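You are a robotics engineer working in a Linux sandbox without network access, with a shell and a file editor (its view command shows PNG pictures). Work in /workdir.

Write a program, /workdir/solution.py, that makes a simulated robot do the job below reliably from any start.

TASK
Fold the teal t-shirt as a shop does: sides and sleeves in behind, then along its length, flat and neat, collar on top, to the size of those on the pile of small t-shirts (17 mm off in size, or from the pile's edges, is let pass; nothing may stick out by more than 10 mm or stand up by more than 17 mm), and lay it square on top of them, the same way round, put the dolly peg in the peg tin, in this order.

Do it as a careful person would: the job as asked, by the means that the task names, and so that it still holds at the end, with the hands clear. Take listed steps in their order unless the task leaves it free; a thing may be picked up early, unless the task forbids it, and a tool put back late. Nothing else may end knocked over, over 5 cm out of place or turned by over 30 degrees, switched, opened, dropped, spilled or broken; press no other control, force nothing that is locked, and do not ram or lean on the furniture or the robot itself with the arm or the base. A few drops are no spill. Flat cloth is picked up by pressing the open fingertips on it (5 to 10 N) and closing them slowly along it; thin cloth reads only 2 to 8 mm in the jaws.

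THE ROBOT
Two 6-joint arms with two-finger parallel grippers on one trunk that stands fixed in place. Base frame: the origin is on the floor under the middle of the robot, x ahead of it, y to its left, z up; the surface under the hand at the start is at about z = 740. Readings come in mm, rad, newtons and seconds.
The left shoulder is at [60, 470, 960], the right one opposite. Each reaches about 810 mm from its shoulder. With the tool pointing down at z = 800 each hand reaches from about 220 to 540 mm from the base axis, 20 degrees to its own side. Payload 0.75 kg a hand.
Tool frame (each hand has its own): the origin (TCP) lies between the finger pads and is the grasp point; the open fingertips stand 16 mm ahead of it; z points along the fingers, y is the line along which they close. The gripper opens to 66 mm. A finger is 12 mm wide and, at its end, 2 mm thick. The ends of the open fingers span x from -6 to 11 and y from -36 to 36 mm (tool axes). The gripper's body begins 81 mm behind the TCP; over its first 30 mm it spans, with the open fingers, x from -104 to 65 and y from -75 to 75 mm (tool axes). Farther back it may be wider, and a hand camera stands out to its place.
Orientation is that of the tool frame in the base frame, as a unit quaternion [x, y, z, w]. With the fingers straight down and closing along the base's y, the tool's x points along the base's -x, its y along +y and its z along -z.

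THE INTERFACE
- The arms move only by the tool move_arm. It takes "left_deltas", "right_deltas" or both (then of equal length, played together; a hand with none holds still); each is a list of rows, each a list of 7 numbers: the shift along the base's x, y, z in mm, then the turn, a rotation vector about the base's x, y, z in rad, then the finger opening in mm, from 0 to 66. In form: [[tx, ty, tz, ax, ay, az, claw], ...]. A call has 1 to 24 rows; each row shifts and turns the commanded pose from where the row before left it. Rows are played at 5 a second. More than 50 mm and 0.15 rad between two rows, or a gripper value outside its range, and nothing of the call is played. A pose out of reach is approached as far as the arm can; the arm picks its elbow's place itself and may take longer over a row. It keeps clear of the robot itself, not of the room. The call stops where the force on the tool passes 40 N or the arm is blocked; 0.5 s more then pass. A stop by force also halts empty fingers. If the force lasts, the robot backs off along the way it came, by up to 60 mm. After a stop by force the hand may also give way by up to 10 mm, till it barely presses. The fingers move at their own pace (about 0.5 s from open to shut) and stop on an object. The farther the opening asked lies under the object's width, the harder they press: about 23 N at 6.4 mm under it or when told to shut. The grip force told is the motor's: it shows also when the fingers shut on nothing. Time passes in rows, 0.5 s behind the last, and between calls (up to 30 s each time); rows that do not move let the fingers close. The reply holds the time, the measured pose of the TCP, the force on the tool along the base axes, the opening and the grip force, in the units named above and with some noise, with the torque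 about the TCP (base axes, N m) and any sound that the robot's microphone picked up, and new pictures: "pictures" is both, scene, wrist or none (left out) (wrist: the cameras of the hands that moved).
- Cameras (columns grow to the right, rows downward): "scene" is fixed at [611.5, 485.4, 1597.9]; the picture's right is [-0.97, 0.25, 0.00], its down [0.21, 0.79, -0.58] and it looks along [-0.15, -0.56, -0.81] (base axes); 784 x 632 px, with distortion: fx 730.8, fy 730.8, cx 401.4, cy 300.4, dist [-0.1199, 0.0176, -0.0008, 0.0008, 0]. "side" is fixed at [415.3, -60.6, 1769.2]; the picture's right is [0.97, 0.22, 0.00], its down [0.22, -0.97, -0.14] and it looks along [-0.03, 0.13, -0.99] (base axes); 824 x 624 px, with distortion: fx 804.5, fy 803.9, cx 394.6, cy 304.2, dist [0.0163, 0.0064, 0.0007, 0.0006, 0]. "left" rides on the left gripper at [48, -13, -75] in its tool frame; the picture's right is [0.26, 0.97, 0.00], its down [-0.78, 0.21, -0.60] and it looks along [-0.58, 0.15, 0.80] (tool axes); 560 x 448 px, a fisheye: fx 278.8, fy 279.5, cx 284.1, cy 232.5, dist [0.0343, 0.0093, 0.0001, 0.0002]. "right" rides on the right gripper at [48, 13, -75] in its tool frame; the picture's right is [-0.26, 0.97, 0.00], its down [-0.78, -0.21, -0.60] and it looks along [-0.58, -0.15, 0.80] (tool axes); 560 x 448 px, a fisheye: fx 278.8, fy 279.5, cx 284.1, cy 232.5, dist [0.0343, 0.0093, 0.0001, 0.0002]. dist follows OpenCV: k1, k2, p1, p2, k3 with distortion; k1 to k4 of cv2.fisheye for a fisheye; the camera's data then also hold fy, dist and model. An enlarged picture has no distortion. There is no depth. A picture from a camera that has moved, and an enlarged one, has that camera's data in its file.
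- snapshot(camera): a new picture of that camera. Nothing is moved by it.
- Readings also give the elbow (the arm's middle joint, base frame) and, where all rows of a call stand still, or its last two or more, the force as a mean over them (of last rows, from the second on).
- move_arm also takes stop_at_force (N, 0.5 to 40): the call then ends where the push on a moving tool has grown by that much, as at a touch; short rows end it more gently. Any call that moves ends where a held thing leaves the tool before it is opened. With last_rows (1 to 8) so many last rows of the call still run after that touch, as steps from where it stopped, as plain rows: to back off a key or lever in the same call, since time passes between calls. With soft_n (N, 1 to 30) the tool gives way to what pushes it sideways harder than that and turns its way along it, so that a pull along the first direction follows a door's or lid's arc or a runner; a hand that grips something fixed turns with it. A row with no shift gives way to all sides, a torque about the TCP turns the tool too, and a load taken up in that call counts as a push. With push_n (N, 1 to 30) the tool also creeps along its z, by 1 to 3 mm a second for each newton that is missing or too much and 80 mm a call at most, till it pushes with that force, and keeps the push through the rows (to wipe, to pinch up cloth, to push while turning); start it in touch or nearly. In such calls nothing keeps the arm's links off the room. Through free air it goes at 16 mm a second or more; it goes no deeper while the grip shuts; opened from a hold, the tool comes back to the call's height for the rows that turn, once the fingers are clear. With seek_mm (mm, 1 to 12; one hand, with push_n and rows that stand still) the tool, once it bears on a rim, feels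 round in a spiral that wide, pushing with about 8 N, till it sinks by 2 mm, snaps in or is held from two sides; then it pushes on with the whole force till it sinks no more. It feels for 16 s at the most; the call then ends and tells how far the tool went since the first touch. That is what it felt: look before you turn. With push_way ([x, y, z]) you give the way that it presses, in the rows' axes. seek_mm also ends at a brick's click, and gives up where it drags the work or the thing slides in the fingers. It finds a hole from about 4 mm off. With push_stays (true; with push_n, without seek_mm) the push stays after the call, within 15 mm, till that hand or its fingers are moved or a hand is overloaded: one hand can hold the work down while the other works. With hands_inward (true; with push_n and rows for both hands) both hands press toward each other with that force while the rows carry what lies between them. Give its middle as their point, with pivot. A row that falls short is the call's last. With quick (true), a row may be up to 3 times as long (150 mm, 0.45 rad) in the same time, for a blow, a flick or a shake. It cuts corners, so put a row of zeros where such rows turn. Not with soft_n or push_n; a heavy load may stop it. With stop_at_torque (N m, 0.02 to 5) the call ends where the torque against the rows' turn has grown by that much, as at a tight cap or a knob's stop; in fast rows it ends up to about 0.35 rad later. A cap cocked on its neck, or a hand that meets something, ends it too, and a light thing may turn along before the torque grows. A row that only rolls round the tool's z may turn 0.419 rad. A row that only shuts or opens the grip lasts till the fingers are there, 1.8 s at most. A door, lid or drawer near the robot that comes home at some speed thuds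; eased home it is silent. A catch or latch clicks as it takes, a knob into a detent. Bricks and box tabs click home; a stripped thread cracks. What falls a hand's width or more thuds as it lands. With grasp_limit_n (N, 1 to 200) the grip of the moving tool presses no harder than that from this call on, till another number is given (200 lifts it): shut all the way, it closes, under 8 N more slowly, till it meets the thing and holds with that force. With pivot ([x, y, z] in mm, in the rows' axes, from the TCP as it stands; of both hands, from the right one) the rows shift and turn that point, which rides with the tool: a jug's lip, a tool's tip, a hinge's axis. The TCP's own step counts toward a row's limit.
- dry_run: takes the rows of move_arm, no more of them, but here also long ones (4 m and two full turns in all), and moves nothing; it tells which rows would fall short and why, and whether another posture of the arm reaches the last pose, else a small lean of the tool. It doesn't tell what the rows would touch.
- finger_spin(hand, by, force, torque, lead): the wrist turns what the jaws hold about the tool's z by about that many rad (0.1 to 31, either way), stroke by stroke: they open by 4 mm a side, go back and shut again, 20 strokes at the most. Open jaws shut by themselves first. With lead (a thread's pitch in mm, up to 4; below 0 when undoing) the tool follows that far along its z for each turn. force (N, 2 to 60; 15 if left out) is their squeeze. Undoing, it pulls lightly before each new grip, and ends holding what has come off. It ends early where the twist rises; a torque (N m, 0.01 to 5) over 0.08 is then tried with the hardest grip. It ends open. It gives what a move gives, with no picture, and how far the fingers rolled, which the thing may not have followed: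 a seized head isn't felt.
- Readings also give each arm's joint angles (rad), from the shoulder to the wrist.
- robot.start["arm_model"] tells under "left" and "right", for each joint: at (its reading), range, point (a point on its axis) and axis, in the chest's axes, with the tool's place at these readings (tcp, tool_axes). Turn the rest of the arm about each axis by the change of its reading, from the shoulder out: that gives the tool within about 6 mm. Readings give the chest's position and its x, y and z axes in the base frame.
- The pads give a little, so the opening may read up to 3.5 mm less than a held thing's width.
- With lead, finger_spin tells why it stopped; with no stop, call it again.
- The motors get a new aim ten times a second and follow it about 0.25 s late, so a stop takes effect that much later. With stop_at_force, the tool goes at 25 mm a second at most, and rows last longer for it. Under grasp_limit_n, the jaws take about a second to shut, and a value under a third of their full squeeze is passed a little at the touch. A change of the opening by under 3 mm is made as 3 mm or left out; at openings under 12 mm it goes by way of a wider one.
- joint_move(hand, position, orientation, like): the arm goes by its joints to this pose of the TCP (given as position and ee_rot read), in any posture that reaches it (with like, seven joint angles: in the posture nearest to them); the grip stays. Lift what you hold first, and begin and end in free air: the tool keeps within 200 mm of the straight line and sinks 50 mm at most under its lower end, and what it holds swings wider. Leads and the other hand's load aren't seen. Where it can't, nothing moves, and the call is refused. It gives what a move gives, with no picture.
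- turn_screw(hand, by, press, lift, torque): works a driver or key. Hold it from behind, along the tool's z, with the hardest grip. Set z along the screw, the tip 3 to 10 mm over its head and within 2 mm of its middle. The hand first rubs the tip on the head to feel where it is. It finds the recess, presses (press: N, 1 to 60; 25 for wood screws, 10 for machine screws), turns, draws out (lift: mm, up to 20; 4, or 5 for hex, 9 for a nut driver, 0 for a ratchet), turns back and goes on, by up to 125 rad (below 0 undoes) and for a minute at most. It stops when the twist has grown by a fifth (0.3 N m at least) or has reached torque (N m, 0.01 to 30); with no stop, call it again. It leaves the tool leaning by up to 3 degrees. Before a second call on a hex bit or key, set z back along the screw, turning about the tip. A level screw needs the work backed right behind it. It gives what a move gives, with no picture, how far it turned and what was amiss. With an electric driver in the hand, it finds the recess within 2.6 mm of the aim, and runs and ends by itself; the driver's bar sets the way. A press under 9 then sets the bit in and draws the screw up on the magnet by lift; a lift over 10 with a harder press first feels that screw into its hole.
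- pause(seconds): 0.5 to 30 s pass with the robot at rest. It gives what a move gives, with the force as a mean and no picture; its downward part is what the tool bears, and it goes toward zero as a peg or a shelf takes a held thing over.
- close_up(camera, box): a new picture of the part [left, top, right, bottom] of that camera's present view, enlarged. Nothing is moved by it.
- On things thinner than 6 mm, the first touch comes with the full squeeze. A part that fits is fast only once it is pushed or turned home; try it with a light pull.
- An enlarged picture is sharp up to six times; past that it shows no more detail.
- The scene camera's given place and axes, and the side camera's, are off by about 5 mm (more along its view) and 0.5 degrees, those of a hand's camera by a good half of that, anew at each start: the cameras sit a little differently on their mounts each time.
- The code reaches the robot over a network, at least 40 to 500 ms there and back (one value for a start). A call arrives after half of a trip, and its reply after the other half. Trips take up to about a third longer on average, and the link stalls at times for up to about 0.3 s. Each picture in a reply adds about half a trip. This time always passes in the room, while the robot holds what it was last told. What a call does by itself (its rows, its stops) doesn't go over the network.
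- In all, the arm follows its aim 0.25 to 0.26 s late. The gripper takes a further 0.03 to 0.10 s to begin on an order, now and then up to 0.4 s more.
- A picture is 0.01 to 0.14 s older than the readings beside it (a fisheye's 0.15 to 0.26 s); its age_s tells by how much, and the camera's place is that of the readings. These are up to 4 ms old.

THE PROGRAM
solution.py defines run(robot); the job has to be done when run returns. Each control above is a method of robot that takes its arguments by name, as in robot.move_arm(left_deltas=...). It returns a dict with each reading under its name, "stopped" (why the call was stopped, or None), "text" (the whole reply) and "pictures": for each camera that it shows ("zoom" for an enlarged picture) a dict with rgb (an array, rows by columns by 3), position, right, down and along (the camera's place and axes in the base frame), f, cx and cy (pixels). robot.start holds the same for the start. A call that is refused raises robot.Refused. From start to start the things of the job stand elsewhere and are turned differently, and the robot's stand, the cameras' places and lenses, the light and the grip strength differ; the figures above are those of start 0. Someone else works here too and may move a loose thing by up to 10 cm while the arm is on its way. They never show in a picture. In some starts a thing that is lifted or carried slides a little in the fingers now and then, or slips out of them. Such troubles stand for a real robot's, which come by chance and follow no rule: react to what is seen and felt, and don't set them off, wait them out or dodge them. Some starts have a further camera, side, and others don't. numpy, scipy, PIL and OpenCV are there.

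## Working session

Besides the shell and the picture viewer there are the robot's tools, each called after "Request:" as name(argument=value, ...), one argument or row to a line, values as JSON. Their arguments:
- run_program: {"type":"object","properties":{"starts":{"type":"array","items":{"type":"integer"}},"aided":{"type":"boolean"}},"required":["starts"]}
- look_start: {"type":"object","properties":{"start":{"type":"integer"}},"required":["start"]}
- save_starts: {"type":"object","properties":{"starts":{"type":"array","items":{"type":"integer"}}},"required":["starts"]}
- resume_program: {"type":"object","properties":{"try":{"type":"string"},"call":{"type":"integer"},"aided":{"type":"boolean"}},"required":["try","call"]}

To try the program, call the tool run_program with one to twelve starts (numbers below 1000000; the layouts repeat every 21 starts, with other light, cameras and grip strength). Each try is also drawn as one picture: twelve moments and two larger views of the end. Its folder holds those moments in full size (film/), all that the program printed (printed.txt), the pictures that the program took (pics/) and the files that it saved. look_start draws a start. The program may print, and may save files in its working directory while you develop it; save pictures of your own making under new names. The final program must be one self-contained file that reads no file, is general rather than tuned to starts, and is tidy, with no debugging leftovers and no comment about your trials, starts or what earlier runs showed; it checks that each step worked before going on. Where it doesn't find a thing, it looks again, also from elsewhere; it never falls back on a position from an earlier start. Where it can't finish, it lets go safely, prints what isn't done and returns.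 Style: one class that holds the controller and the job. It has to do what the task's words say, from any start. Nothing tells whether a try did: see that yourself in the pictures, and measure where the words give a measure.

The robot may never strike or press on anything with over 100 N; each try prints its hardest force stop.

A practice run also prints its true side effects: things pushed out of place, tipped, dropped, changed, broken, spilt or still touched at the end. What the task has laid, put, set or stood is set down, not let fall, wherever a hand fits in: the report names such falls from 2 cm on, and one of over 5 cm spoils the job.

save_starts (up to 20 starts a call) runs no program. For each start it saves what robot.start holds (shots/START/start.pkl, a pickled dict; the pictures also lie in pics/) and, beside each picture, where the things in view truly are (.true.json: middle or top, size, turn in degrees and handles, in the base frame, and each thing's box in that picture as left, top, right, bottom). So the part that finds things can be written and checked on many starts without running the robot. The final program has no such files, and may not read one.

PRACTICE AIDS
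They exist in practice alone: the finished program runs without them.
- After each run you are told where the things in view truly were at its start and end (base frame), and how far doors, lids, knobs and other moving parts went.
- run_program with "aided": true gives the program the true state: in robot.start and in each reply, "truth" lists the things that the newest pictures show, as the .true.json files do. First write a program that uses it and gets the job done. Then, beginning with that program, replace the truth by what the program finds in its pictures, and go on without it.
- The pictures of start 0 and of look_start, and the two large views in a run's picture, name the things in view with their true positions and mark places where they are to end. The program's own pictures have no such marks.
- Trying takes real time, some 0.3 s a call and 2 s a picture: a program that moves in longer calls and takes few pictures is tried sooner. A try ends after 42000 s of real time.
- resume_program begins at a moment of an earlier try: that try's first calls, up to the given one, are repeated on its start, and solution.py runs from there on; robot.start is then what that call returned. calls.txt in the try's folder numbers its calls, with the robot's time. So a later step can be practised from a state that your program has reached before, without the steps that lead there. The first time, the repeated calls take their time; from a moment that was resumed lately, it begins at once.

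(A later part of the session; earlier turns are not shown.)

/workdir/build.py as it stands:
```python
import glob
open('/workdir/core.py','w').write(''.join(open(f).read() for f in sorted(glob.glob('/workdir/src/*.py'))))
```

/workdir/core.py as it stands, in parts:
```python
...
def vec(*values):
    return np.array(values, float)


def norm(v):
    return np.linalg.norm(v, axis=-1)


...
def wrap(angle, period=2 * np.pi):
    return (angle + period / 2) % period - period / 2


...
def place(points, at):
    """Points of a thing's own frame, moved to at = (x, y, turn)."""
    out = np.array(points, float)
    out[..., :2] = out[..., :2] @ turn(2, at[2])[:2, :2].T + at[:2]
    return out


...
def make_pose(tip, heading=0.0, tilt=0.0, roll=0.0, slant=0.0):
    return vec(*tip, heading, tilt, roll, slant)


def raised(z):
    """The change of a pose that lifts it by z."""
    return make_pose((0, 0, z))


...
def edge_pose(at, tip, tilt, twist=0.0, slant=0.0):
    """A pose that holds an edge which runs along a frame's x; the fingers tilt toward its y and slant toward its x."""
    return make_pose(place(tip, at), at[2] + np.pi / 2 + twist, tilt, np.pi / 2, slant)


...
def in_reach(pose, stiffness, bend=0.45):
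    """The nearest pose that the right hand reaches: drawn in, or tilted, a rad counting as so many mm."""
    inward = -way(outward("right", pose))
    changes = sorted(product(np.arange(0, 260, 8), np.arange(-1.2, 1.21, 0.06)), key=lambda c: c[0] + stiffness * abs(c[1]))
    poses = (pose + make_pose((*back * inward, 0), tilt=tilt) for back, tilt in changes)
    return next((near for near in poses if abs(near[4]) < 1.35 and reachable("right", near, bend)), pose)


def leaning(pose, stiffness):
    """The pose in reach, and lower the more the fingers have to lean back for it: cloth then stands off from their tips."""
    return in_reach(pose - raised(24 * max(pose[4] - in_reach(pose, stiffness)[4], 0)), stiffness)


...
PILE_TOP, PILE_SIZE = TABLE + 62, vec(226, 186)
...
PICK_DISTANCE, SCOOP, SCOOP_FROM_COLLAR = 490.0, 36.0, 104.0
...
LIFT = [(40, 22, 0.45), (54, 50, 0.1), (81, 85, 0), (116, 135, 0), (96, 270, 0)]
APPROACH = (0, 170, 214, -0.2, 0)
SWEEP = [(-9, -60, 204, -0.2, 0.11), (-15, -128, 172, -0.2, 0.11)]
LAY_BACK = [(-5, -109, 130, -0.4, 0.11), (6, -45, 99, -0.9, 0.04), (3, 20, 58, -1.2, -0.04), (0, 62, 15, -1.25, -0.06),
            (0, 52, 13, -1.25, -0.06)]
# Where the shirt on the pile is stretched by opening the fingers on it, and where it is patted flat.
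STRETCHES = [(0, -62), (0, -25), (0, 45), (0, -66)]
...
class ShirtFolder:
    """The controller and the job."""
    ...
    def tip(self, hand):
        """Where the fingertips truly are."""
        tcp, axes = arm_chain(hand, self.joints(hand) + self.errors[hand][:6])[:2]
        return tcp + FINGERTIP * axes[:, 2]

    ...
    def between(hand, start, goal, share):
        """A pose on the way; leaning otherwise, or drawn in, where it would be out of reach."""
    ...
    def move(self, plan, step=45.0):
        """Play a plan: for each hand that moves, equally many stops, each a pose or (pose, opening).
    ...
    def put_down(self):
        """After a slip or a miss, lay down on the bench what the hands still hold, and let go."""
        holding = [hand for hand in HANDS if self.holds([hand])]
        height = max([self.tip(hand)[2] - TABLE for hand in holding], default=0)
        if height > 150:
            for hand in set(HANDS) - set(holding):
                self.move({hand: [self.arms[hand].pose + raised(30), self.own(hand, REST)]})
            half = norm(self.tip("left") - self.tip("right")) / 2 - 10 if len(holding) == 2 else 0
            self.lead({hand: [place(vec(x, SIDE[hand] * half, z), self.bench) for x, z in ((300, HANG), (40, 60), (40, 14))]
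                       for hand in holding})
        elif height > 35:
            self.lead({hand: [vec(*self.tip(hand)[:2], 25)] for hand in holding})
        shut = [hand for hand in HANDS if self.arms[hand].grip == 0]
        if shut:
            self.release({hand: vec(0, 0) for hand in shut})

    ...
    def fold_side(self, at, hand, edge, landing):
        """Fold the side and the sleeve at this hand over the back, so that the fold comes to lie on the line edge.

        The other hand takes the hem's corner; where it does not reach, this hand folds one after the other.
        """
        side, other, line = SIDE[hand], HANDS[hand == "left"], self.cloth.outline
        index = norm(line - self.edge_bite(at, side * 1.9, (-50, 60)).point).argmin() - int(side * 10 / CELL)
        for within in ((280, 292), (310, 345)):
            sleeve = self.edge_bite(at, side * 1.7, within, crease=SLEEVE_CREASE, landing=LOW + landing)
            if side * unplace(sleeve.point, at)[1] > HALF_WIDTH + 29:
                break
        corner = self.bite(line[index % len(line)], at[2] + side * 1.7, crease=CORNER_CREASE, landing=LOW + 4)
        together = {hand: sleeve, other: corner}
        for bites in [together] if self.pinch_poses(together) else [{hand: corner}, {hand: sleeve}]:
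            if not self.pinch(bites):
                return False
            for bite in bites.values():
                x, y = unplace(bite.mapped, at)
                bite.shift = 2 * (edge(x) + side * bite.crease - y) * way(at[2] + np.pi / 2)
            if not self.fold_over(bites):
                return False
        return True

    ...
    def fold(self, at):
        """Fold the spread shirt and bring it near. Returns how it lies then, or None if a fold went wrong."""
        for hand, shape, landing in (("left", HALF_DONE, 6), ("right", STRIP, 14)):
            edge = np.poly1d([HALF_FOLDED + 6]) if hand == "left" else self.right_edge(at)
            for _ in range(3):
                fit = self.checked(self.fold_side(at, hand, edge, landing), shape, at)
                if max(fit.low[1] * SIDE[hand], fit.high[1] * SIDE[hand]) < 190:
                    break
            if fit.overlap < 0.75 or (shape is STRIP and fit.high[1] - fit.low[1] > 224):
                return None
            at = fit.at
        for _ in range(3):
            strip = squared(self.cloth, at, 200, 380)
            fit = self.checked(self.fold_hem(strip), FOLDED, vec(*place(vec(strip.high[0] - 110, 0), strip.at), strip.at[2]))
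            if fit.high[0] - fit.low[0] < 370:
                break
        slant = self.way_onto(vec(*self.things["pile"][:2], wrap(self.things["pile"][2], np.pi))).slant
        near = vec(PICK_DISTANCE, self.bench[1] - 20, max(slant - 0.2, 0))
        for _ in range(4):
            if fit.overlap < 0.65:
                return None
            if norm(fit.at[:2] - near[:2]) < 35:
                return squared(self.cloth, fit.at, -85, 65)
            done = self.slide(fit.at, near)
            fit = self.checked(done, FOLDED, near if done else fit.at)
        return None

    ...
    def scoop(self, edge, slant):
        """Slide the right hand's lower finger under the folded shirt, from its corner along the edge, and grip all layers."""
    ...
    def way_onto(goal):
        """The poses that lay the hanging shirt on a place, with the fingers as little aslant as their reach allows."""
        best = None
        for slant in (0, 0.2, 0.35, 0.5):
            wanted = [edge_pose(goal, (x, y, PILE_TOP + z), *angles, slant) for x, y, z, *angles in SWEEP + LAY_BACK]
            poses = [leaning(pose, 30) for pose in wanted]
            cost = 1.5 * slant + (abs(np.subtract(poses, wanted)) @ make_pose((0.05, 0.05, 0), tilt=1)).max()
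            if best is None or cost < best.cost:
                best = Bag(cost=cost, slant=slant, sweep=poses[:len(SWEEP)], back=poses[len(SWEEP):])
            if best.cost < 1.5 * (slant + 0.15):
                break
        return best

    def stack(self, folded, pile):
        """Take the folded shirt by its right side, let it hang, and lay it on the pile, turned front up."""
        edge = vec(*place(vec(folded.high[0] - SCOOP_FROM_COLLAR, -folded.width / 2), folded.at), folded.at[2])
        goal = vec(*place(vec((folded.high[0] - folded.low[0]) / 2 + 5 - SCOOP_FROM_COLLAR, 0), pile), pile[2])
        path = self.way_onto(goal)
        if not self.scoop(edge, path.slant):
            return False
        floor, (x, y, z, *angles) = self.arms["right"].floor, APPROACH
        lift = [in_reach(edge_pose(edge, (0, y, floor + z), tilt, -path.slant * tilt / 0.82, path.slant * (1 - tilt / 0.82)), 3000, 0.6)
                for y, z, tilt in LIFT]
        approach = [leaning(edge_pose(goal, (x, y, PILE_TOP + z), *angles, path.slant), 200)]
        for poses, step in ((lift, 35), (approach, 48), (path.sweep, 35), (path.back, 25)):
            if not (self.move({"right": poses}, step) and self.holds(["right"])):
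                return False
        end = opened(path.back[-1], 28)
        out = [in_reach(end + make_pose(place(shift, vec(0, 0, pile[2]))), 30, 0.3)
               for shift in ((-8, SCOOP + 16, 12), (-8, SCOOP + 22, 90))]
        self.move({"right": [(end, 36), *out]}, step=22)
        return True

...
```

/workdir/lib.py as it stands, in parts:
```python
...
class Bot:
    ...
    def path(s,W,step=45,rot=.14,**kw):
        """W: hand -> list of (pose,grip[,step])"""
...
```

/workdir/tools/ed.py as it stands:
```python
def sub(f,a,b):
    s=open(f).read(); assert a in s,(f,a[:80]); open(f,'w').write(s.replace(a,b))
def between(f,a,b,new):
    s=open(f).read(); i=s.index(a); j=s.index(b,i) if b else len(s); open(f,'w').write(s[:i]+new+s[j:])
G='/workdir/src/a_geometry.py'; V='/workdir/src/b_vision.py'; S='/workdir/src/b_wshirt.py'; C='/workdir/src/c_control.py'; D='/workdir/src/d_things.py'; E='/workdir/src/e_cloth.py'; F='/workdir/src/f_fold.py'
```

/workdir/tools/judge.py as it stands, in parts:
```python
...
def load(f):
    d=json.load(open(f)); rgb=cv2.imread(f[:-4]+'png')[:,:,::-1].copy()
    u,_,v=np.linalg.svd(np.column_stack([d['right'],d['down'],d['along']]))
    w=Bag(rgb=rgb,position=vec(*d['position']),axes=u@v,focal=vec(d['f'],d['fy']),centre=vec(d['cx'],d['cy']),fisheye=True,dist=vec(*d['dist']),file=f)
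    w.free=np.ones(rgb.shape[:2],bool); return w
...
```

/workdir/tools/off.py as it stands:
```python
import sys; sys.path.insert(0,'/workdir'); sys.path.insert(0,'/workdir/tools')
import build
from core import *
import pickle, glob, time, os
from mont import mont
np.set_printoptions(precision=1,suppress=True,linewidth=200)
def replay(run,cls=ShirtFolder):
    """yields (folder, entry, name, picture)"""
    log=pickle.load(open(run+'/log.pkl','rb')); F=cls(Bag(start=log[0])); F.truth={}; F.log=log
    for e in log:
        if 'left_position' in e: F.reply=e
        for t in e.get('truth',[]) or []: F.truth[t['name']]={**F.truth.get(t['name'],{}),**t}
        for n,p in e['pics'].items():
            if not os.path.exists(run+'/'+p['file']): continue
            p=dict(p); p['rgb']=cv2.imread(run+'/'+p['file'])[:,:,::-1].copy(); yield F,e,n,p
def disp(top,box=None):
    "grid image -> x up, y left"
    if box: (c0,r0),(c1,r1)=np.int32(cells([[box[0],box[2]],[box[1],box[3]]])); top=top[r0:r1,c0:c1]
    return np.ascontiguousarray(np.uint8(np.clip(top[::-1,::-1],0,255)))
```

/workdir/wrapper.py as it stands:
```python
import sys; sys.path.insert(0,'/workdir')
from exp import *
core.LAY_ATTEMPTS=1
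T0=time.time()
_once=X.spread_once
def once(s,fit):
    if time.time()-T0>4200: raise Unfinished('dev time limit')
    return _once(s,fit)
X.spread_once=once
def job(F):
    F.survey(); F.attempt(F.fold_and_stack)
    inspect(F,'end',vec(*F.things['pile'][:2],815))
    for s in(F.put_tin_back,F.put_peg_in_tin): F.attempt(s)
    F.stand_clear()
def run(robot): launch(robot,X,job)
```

View /workdir/a.png

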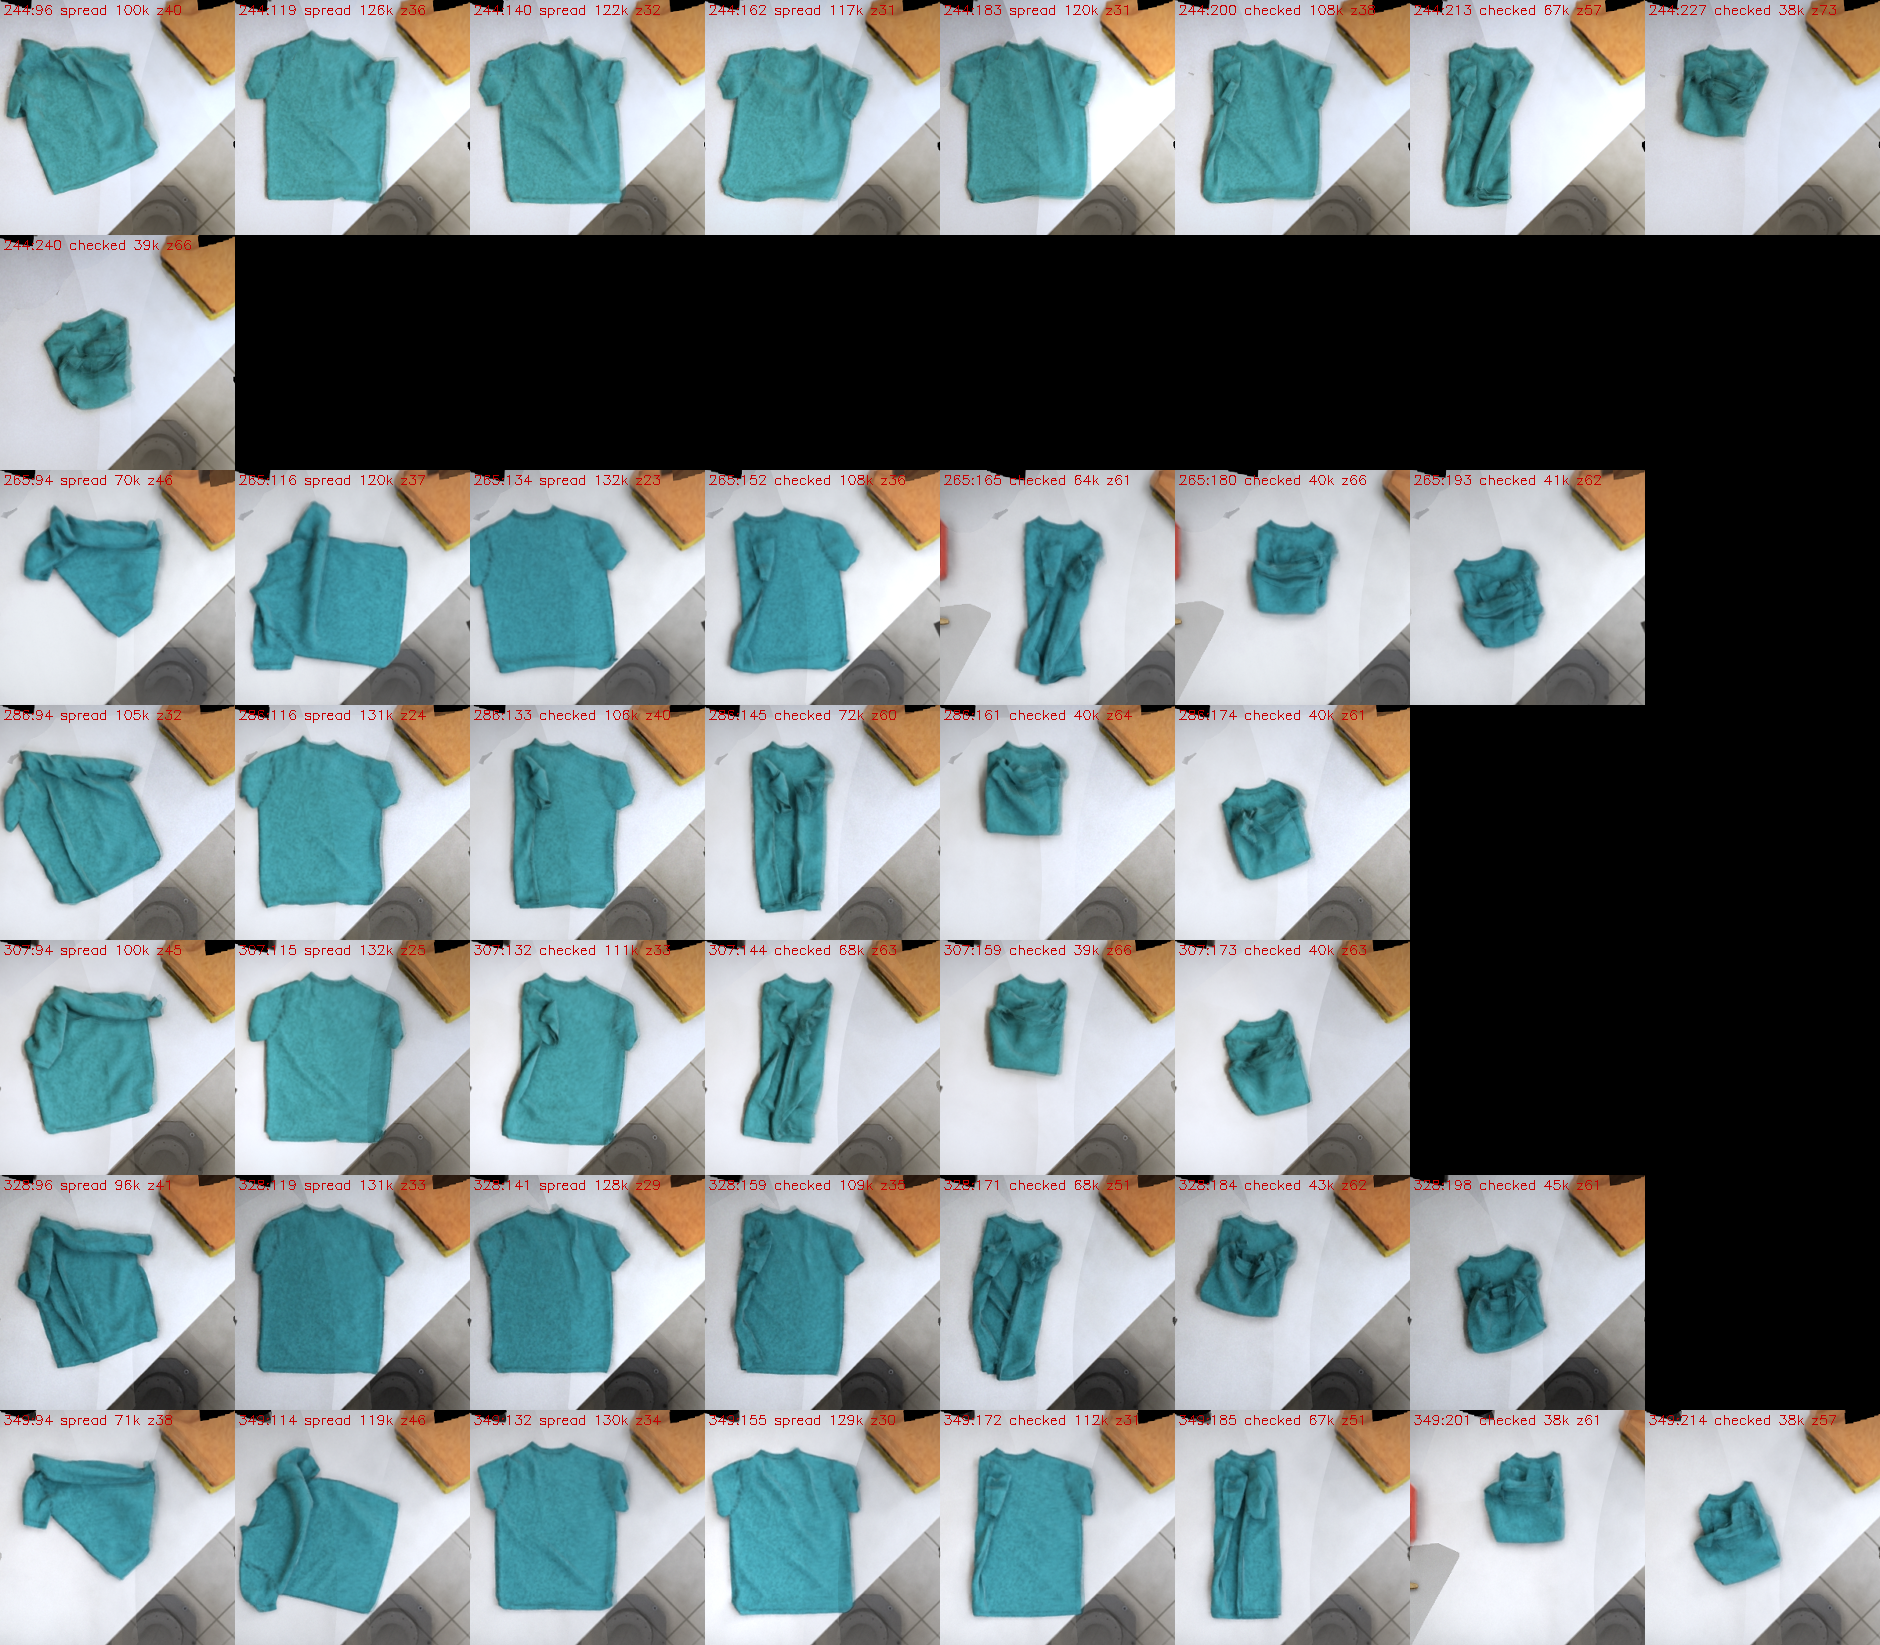

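```bash
cd /workdir; cat > /tmp/e.py <<'EOF'
import sys; sys.path.insert(0,'tools')
from ed import *
sub(F,"else [{hand: corner}, {hand: sleeve}]","else [{hand: sleeve}, {hand: corner}]")
sub(F,"max(slant - 0.2, 0))","max(slant - 0.45, 0))")
sub(G,"raised(24 * max(","raised(20 * max(")
between(F,"        best = None\n        for slant in","    def stack(",'''        best = None
        for slant in (0, 0.2, 0.35, 0.5, 0.7):
            at = vec(*place(slant ** 2 * SLANT_AIM, goal), goal[2])
            approach, *wanted = [edge_pose(at, (x, y, PILE_TOP + z), *angles, slant) for x, y, z, *angles in APPROACH + SWEEP + LAY_BACK]
            poses = [leaning(pose, 30) for pose in wanted]
            miss = (abs(np.subtract(poses, wanted)) @ make_pose((0.05, 0.05, 0), tilt=1)).max()
            cost = 1.5 * slant + max(miss, 2 * miss ** 2)
            if best is None or cost < best.cost:
                best = Bag(cost=cost, slant=slant, approach=[leaning(approach, 200)], sweep=poses[:len(SWEEP)], back=poses[len(SWEEP):])
            if best.cost < 1.5 * (slant + 0.15):
                break
        return best

''')
between(F,"        edge = vec(*place(vec(folded.high[0] - SCOOP_FROM_COLLAR","            if not (self.move({\"right\": poses}, step)",'''        path = self.way_onto(vec(*place(vec((folded.high[0] - folded.low[0]) / 2 + 5 - SCOOP_FROM_COLLAR, 0), pile), pile[2]))
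        along, slant = folded.high[0] - SCOOP_FROM_COLLAR + SLANT_GRIP * path.slant ** 2, min(path.slant, 0.62)
        edge = vec(*place(vec(along, -folded.width / 2), folded.at), folded.at[2])
        if not self.scoop(edge, slant):
            return False
        lift = [edge_pose(edge, (0, y, self.arms["right"].floor + z), tilt, -slant * tilt / 0.82, slant * (1 - tilt / 0.82))
                for y, z, tilt in LIFT]
        for poses, step in (([in_reach(pose, 3000, 0.6) for pose in lift], 35), (path.approach, 48), (path.sweep, 35), (path.back, 25)):
''')
sub(C,"APPROACH = (0, 170, 214, -0.2, 0)","APPROACH = [(0, 170, 214, -0.2, 0)]")
sub(C,"# Where the shirt on the pile is stretched","""# A far pile is reached with the fingers aslant. Per square of that slant, the grip and the aim over the pile shift so much.
SLANT_GRIP, SLANT_AIM = 16.0, vec(-24, 12)
# Where the shirt on the pile is stretched""")
sub(E,"        if height > 150:\n","        if height > 150 or any(norm(self.tip(hand)[:2] - self.things[\"pile\"][:2]) < 170 for hand in holding):\n")
EOF
python /tmp/e.py && python build.py && cp wrapper.py solution.py && cat > /tmp/t.py <<'EOF'
from off import *
np.set_printoptions(precision=2)
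L=pickle.load(open('layouts.pkl','rb'))
P=[(k,l.things['pile']) for k,l in L.items()]+[('x',vec(734+dx,-241+dy,.7+da)) for dx,dy,da in((0,0,0),(10,0,0),(-10,0,0),(0,10,0),(0,-10,0),(-60,0,0),(0,80,0),(40,-28,-.17),(0,0,.17))]
for k,p in P:
    p=vec(*p[:2],wrap(p[2],np.pi)); t=time.time(); w=ShirtFolder.way_onto(vec(*place(vec(16,0),p),p[2]))
    print(k,w.slant,np.array(w.approach+w.sweep+w.back)[:,4],round(w.cost,2),round(time.time()-t,1))
EOF
PYTHONPATH=$PYTHONPATH:/workdir/tools python /tmp/t.py;  (time PYTHONPATH=$PYTHONPATH:/workdir:/workdir/tools timeout 560 python tools/dry.py 13 9) 2>&1 | cut -c1-330 | tail -30; awk 'length>135' core.py | wc -l
```

```text
0 0 [-0.2  -0.2  -0.2  -0.4  -0.9  -1.2  -1.25 -1.25] 0.0 0.0
1 0 [-0.2  -0.2  -0.2  -0.4  -0.9  -1.2  -1.25 -1.25] 0.0 0.0
2 0 [-0.2  -0.2  -0.2  -0.4  -0.9  -1.2  -1.25 -1.25] 0.0 0.0
3 0 [-0.2  -0.26 -0.44 -0.4  -0.9  -1.2  -1.25 -1.25] 0.24 0.0
4 0 [-0.2  -0.2  -0.2  -0.4  -0.9  -1.2  -1.25 -1.25] 0.0 0.0
5 0 [-0.2  -0.2  -0.26 -0.4  -0.9  -1.2  -1.25 -1.25] 0.06 0.0
6 0 [-0.2  -0.2  -0.2  -0.4  -0.9  -1.08 -0.77 -0.83] 0.48 0.0
7 0 [-0.2  -0.2  -0.2  -0.4  -0.9  -1.2  -1.25 -1.25] 0.0 0.0
8 0 [-0.2  -0.26 -0.32 -0.4  -0.9  -1.2  -1.25 -1.25] 0.12 0.0
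9 0 [-0.2  -0.2  -0.2  -0.4  -0.9  -1.2  -0.95 -0.95] 0.3 0.0
10 0 [-0.2  -0.2  -0.2  -0.4  -0.9  -1.2  -1.25 -1.25] 0.0 0.0
11 0 [-0.2  -0.2  -0.2  -0.4  -0.9  -1.2  -1.25 -1.25] 0.0 0.0
12 0 [-0.2  -0.2  -0.2  -0.4  -0.9  -1.2  -1.25 -1.25] 0.0 0.0
13 0.7 [-0.2  -0.5  -0.68 -0.58 -0.9  -1.2  -1.25 -1.25] 1.53 0.5
14 0 [-0.2  -0.2  -0.2  -0.4  -0.9  -1.2  -1.25 -1.25] 0.0 0.0
15 0 [-0.2  -0.2  -0.2  -0.4  -0.9  -1.2  -1.25 -1.25] 0.0 0.0
16 0 [-0.2  -0.2  -0.2  -0.4  -0.9  -1.2  -1.25 -1.25] 0.0 0.0
17 0 [-0.2  -0.5  -0.62 -0.52 -0.9  -1.2  -1.25 -1.25] 0.42 0.0
18 0 [-0.2  -0.2  -0.2  -0.4  -0.9  -1.2  -1.25 -1.25] 0.0 0.0
19 0 [-0.2  -0.2  -0.2  -0.4  -0.9  -1.2  -1.25 -1.25] 0.0 0.0
20 0 [-0.2  -0.2  -0.2  -0.4  -0.9  -1.2  -1.25 -1.25] 0.0 0.0
x 0.7 [-0.2  -0.62 -0.8  -0.7  -0.9  -1.2  -1.25 -1.25] 1.77 0.6
x 0.7 [-0.2  -0.68 -0.86 -0.82 -0.9  -1.2  -1.25 -1.25] 1.92 0.7
x 0.7 [-0.2  -0.5  -0.68 -0.58 -0.9  -1.2  -1.25 -1.25] 1.53 0.5
x 0.7 [-0.2  -0.62 -0.8  -0.7  -0.9  -1.2  -1.25 -1.25] 1.77 0.7
x 0.7 [-0.2  -0.56 -0.74 -0.7  -0.9  -1.2  -1.25 -1.25] 1.63 0.6
x 0.35 [-0.2  -0.68 -0.74 -0.7  -0.9  -1.2  -1.13 -1.13] 1.11 0.2
x 0.7 [-0.2  -0.92 -1.04 -1.   -1.02 -0.9  -0.65 -0.59] 2.46 1.2
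x 0.7 [-0.2  -0.92 -1.04 -1.   -1.08 -1.02 -0.53 -0.47] 2.46 1.2
x 0.7 [-0.2  -0.68 -0.98 -0.88 -0.72 -1.2  -1.25 -1.25] 2.27 0.4
JOINT right [ 693.2 -334.6  891.7] [ 0.3 -0.7  1.2 -1.1  0.2  1.2] [ 0.3 -0.7  1.3 -1.9  0.2  2.1]
13 14s drag@59 lay@82 lay@113 side@142 side@158 hem@194 slide@209 stack slant 0.7 [-0.4 -0.6 -0.5 -0.9 -1.2 -1.2 -1.2] -1.25@247 end 412
JOINT left [512.3  80.5 896.1] [-0.7 -0.3  0.2 -0.1  1.7 -1.9] [-0.7 -0.2  0.  -0.1  1.8 -1.9]
9 29s drag@43 lay@77 lay@108 side@130 side@145 hem@170 slide@186 stack slant 0.2 [-0.2 -0.2 -0.4 -0.9 -1.2 -1.2 -1.2] -0.89@227 end 393

real	0m44.029s
user	0m44.051s
sys	0m0.166s
4
```

Request:
run_program(
  starts=[370,391,412,433,454,475,496,195,216,198,187,188],
  aided=true,
)

```text
start 370: the program ran to its end; ended at 654 s after 303 calls; force stops 0; side effects: none; picture: runs/055_start370/film.png
truly, at the start (base frame, mm): teal t-shirt middle [513.0, 48.0, 766.0], its own corners (two of the hem, then the upper outer ends) [[530.0, 58.0, 741.0], [464.0, 67.0, 741.0], [422.0, 72.0, 745.0], [612.0, 54.0, 741.0]], the middle of its top edge [423.0, 119.0, 741.0], 24% lying open; dolly peg middle [243.0, 97.0, 747.0], turned -139.0 degrees; peg tin top [290.0, 256.0, 744.0], turned -64.0 degrees; peg tin middle [290.0, 256.0, 765.0], turned -64.0 degrees
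truly, at the end (base frame, mm): teal t-shirt middle [730.0, -244.0, 815.0], its own corners (two of the hem, then the upper outer ends) [[776.0, -179.0, 807.0], [793.0, -227.0, 807.0], [724.0, -189.0, 803.0], [715.0, -195.0, 822.0]], the middle of its top edge [823.0, -169.0, 806.0], 27% lying open; dolly peg middle [288.0, 260.0, 751.0], turned 116.0 degrees; peg tin top [290.0, 258.0, 744.0], turned -64.0 degrees; peg tin middle [290.0, 258.0, 765.0], turned -64.0 degrees

start 391: the program ran to its end; ended at 788 s after 342 calls; force stops 0; side effects: none; picture: runs/055_start391/film.png
truly, at the start (base frame, mm): teal t-shirt middle [513.0, 48.0, 766.0], its own corners (two of the hem, then the upper outer ends) [[530.0, 58.0, 741.0], [464.0, 67.0, 741.0], [422.0, 72.0, 745.0], [612.0, 54.0, 741.0]], the middle of its top edge [423.0, 119.0, 741.0], 24% lying open; dolly peg middle [243.0, 97.0, 747.0], turned -139.0 degrees; peg tin top [290.0, 256.0, 744.0], turned -64.0 degrees; peg tin middle [290.0, 256.0, 765.0], turned -64.0 degrees
truly, at the end (base frame, mm): teal t-shirt middle [727.0, -239.0, 814.0], its own corners (two of the hem, then the upper outer ends) [[752.0, -202.0, 820.0], [766.0, -194.0, 810.0], [738.0, -164.0, 803.0], [710.0, -197.0, 816.0]], the middle of its top edge [818.0, -168.0, 804.0], 26% lying open; dolly peg middle [282.0, 257.0, 751.0], turned 115.0 degrees; peg tin top [288.0, 258.0, 744.0], turned -65.0 degrees; peg tin middle [288.0, 258.0, 765.0], turned -65.0 degrees
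Not done (fold and stack): the t-shirt is on the pile, but not as neatly as asked

start 412: the program ran to its end; ended at 609 s after 280 calls; force stops 0; side effects: none; picture: runs/055_start412/film.png
truly, at the start (base frame, mm): teal t-shirt middle [513.0, 48.0, 766.0], its own corners (two of the hem, then the upper outer ends) [[530.0, 58.0, 741.0], [464.0, 67.0, 741.0], [422.0, 72.0, 745.0], [612.0, 54.0, 741.0]], the middle of its top edge [423.0, 119.0, 741.0], 24% lying open; dolly peg middle [243.0, 97.0, 747.0], turned -139.0 degrees; peg tin top [290.0, 256.0, 744.0], turned -64.0 degrees; peg tin middle [290.0, 256.0, 765.0], turned -64.0 degrees
truly, at the end (base frame, mm): teal t-shirt middle [725.0, -251.0, 815.0], its own corners (two of the hem, then the upper outer ends) [[776.0, -197.0, 807.0], [787.0, -235.0, 808.0], [721.0, -181.0, 805.0], [715.0, -204.0, 821.0]], the middle of its top edge [809.0, -180.0, 804.0], 27% lying open; dolly peg middle [286.0, 258.0, 751.0], turned 116.0 degrees; peg tin top [290.0, 258.0, 744.0], turned -64.0 degrees; peg tin middle [290.0, 258.0, 765.0], turned -64.0 degrees

start 433: the program ran to its end; ended at 683 s after 283 calls; force stops 0; side effects: none; picture: runs/055_start433/film.png
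truly, at the start (base frame, mm): teal t-shirt middle [513.0, 48.0, 766.0], its own corners (two of the hem, then the upper outer ends) [[530.0, 58.0, 741.0], [464.0, 67.0, 741.0], [422.0, 72.0, 745.0], [612.0, 54.0, 741.0]], the middle of its top edge [423.0, 119.0, 741.0], 24% lying open; dolly peg middle [243.0, 97.0, 747.0], turned -139.0 degrees; peg tin top [290.0, 256.0, 744.0], turned -64.0 degrees; peg tin middle [290.0, 256.0, 765.0], turned -64.0 degrees
truly, at the end (base frame, mm): teal t-shirt middle [728.0, -245.0, 814.0], its own corners (two of the hem, then the upper outer ends) [[763.0, -168.0, 807.0], [805.0, -236.0, 810.0], [756.0, -194.0, 803.0], [748.0, -174.0, 811.0]], the middle of its top edge [810.0, -160.0, 806.0], 27% lying open; dolly peg middle [292.0, 263.0, 751.0], turned 115.0 degrees; peg tin top [293.0, 260.0, 744.0], turned -65.0 degrees; peg tin middle [293.0, 260.0, 765.0], turned -65.0 degrees
Not done (fold and stack): the t-shirt is on the pile, but not as neatly as asked

start 454: the program ran to its end; ended at 563 s after 262 calls; force stops 0; side effects: none; picture: runs/055_start454/film.png
truly, at the start (base frame, mm): teal t-shirt middle [513.0, 48.0, 766.0], its own corners (two of the hem, then the upper outer ends) [[530.0, 58.0, 741.0], [464.0, 67.0, 741.0], [422.0, 72.0, 745.0], [612.0, 54.0, 741.0]], the middle of its top edge [423.0, 119.0, 741.0], 24% lying open; dolly peg middle [243.0, 97.0, 747.0], turned -139.0 degrees; peg tin top [290.0, 256.0, 744.0], turned -64.0 degrees; peg tin middle [290.0, 256.0, 765.0], turned -64.0 degrees
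truly, at the end (base frame, mm): teal t-shirt middle [723.0, -251.0, 815.0], its own corners (two of the hem, then the upper outer ends) [[777.0, -205.0, 810.0], [791.0, -235.0, 810.0], [728.0, -186.0, 803.0], [704.0, -217.0, 828.0]], the middle of its top edge [817.0, -176.0, 807.0], 27% lying open; dolly peg middle [284.0, 259.0, 751.0], turned 116.0 degrees; peg tin top [288.0, 259.0, 744.0], turned -65.0 degrees; peg tin middle [288.0, 259.0, 765.0], turned -65.0 degrees

start 475: the program ran to its end; ended at 672 s after 285 calls; force stops 0; side effects: none; picture: runs/055_start475/film.png
truly, at the start (base frame, mm): teal t-shirt middle [513.0, 48.0, 766.0], its own corners (two of the hem, then the upper outer ends) [[530.0, 58.0, 741.0], [464.0, 67.0, 741.0], [422.0, 72.0, 745.0], [612.0, 54.0, 741.0]], the middle of its top edge [423.0, 119.0, 741.0], 24% lying open; dolly peg middle [243.0, 97.0, 747.0], turned -139.0 degrees; peg tin top [290.0, 256.0, 744.0], turned -64.0 degrees; peg tin middle [290.0, 256.0, 765.0], turned -64.0 degrees
truly, at the end (base frame, mm): teal t-shirt middle [729.0, -242.0, 815.0], its own corners (two of the hem, then the upper outer ends) [[749.0, -167.0, 817.0], [779.0, -187.0, 814.0], [747.0, -158.0, 803.0], [690.0, -207.0, 812.0]], the middle of its top edge [810.0, -169.0, 805.0], 25% lying open; dolly peg middle [286.0, 254.0, 751.0], turned 115.0 degrees; peg tin top [288.0, 255.0, 744.0], turned -64.0 degrees; peg tin middle [288.0, 255.0, 765.0], turned -64.0 degrees

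start 496: the program ran to its end; ended at 188 s after 81 calls; force stops 0; side effects: none; picture: runs/055_start496/film.png
truly, at the start (base frame, mm): teal t-shirt middle [513.0, 48.0, 766.0], its own corners (two of the hem, then the upper outer ends) [[530.0, 58.0, 741.0], [464.0, 67.0, 741.0], [422.0, 72.0, 745.0], [612.0, 54.0, 741.0]], the middle of its top edge [423.0, 119.0, 741.0], 24% lying open; dolly peg middle [243.0, 97.0, 747.0], turned -139.0 degrees; peg tin top [290.0, 256.0, 744.0], turned -64.0 degrees; peg tin middle [290.0, 256.0, 765.0], turned -64.0 degrees
truly, at the end (base frame, mm): teal t-shirt middle [513.0, 48.0, 766.0], its own corners (two of the hem, then the upper outer ends) [[530.0, 58.0, 741.0], [464.0, 67.0, 741.0], [422.0, 72.0, 745.0], [612.0, 54.0, 741.0]], the middle of its top edge [423.0, 119.0, 741.0], 24% lying open; dolly peg middle [252.0, 182.0, 747.0], turned -138.0 degrees; peg tin top [292.0, 258.0, 752.0], turned -64.0 degrees; peg tin middle [293.0, 259.0, 773.0], turned -64.0 degrees
Not done (fold and stack): the peg is out of reach
Not done (put peg in tin): the peg is out of reach

start 195: the program ran to its end; ended at 651 s after 275 calls; force stops 0; side effects: none; picture: runs/055_start195/film.png
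truly, at the start (base frame, mm): teal t-shirt middle [494.0, -134.0, 766.0], its own corners (two of the hem, then the upper outer ends) [[512.0, -139.0, 741.0], [475.0, -84.0, 741.0], [451.0, -49.0, 745.0], [564.0, -204.0, 741.0]], the middle of its top edge [488.0, -19.0, 741.0], 24% lying open; dolly peg middle [295.0, 24.0, 747.0], turned -158.0 degrees; peg tin top [654.0, 105.0, 744.0], turned -112.0 degrees; peg tin middle [654.0, 105.0, 765.0], turned -112.0 degrees
truly, at the end (base frame, mm): teal t-shirt middle [533.0, -500.0, 813.0], its own corners (two of the hem, then the upper outer ends) [[641.0, -429.0, 795.0], [594.0, -548.0, 812.0], [582.0, -463.0, 803.0], [576.0, -451.0, 820.0]], the middle of its top edge [640.0, -539.0, 804.0], 29% lying open; dolly peg middle [638.0, 114.0, 751.0], turned -113.0 degrees; peg tin top [637.0, 115.0, 744.0], turned -114.0 degrees; folded orange t-shirt middle [541.0, -505.0, 792.0], turned -107.0 degrees; folded grey t-shirt middle [549.0, -514.0, 771.0], turned -106.0 degrees; folded yellow t-shirt middle [544.0, -505.0, 750.0], turned -109.0 degrees
Not done (fold and stack): the t-shirt is on the pile, but not as neatly as asked

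start 216: the program ran to its end; ended at 606 s after 256 calls; force stops 0; side effects: none; picture: runs/055_start216/film.png
truly, at the start (base frame, mm): teal t-shirt middle [494.0, -134.0, 766.0], its own corners (two of the hem, then the upper outer ends) [[512.0, -139.0, 741.0], [475.0, -84.0, 741.0], [451.0, -49.0, 745.0], [564.0, -204.0, 741.0]], the middle of its top edge [488.0, -19.0, 741.0], 24% lying open; dolly peg middle [295.0, 24.0, 747.0], turned -158.0 degrees; peg tin top [654.0, 105.0, 744.0], turned -112.0 degrees; peg tin middle [654.0, 105.0, 765.0], turned -112.0 degrees
truly, at the end (base frame, mm): teal t-shirt middle [532.0, -501.0, 814.0], its own corners (two of the hem, then the upper outer ends) [[634.0, -500.0, 806.0], [611.0, -552.0, 807.0], [570.0, -469.0, 803.0], [569.0, -466.0, 814.0]], the middle of its top edge [644.0, -528.0, 804.0], 28% lying open; dolly peg middle [642.0, 110.0, 751.0], turned -114.0 degrees; peg tin top [638.0, 115.0, 744.0], turned -113.0 degrees; folded orange t-shirt middle [541.0, -505.0, 792.0], turned -107.0 degrees; folded grey t-shirt middle [549.0, -513.0, 771.0], turned -106.0 degrees; folded yellow t-shirt middle [544.0, -505.0, 750.0], turned -109.0 degrees

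start 198: the program ran to its end; ended at 537 s after 243 calls; force stops 1, the hardest at 40 N; side effects: none; picture: runs/055_start198/film.png
truly, at the start (base frame, mm): teal t-shirt middle [474.0, -227.0, 766.0], its own corners (two of the hem, then the upper outer ends) [[488.0, -239.0, 741.0], [477.0, -173.0, 741.0], [470.0, -132.0, 745.0], [509.0, -319.0, 741.0]], the middle of its top edge [515.0, -120.0, 741.0], 24% lying open; dolly peg middle [406.0, 149.0, 747.0], turned -144.0 degrees; peg tin top [558.0, 56.0, 744.0], turned -56.0 degrees; peg tin middle [558.0, 56.0, 765.0], turned -56.0 degrees
truly, at the end (base frame, mm): teal t-shirt middle [507.0, -644.0, 815.0], its own corners (two of the hem, then the upper outer ends) [[607.0, -630.0, 804.0], [556.0, -732.0, 804.0], [554.0, -611.0, 804.0], [517.0, -699.0, 825.0]], the middle of its top edge [607.0, -690.0, 804.0], 26% lying open; dolly peg middle [567.0, 50.0, 751.0], turned -88.0 degrees; peg tin top [556.0, 59.0, 744.0], turned -58.0 degrees; folded orange t-shirt middle [514.0, -644.0, 792.0], turned -115.0 degrees; folded grey t-shirt middle [521.0, -648.0, 771.0], turned -114.0 degrees; folded yellow t-shirt middle [517.0, -639.0, 750.0], turned -116.0 degrees

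start 187: the program ran to its end; ended at 522 s after 238 calls; force stops 0; side effects: none; picture: runs/055_start187/film.png
truly, at the start (base frame, mm): teal t-shirt middle [435.0, -159.0, 766.0], its own corners (two of the hem, then the upper outer ends) [[449.0, -172.0, 741.0], [440.0, -106.0, 741.0], [433.0, -64.0, 745.0], [468.0, -252.0, 741.0]], the middle of its top edge [479.0, -52.0, 741.0], 24% lying open; dolly peg middle [321.0, 69.0, 747.0], turned 31.0 degrees; peg tin top [503.0, 176.0, 744.0], turned -86.0 degrees; peg tin middle [503.0, 176.0, 765.0], turned -86.0 degrees
truly, at the end (base frame, mm): teal t-shirt middle [538.0, -498.0, 815.0], its own corners (two of the hem, then the upper outer ends) [[619.0, -468.0, 808.0], [611.0, -509.0, 804.0], [566.0, -439.0, 803.0], [581.0, -448.0, 821.0]], the middle of its top edge [652.0, -489.0, 804.0], 26% lying open; dolly peg middle [505.0, 174.0, 751.0], turned 93.0 degrees; peg tin top [505.0, 173.0, 744.0], turned -86.0 degrees; folded orange t-shirt middle [545.0, -500.0, 792.0], turned -81.0 degrees; folded grey t-shirt middle [556.0, -495.0, 771.0], turned -80.0 degrees; folded yellow t-shirt middle [550.0, -491.0, 750.0], turned -82.0 degrees

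start 188: the program ran to its end; ended at 772 s after 290 calls; force stops 0; side effects: none; picture: runs/055_start188/film.png
truly, at the start (base frame, mm): teal t-shirt middle [416.0, -269.0, 766.0], its own corners (two of the hem, then the upper outer ends) [[435.0, -269.0, 741.0], [384.0, -226.0, 741.0], [352.0, -199.0, 745.0], [502.0, -317.0, 741.0]], the middle of its top edge [379.0, -160.0, 741.0], 24% lying open; dolly peg middle [409.0, 22.0, 747.0], turned -20.0 degrees; peg tin top [588.0, -133.0, 744.0], turned -74.0 degrees; peg tin middle [588.0, -133.0, 765.0], turned -74.0 degrees
truly, at the end (base frame, mm): teal t-shirt middle [346.0, -702.0, 816.0], its own corners (two of the hem, then the upper outer ends) [[420.0, -684.0, 811.0], [400.0, -696.0, 813.0], [387.0, -646.0, 803.0], [394.0, -645.0, 836.0]], the middle of its top edge [450.0, -706.0, 804.0], 25% lying open; dolly peg middle [582.0, -137.0, 751.0], turned -73.0 degrees; peg tin top [584.0, -133.0, 744.0], turned -73.0 degrees; folded orange t-shirt middle [347.0, -707.0, 792.0], turned -82.0 degrees; folded grey t-shirt middle [359.0, -702.0, 771.0], turned -80.0 degrees; folded yellow t-shirt middle [352.0, -697.0, 750.0], turned -83.0 degrees
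```

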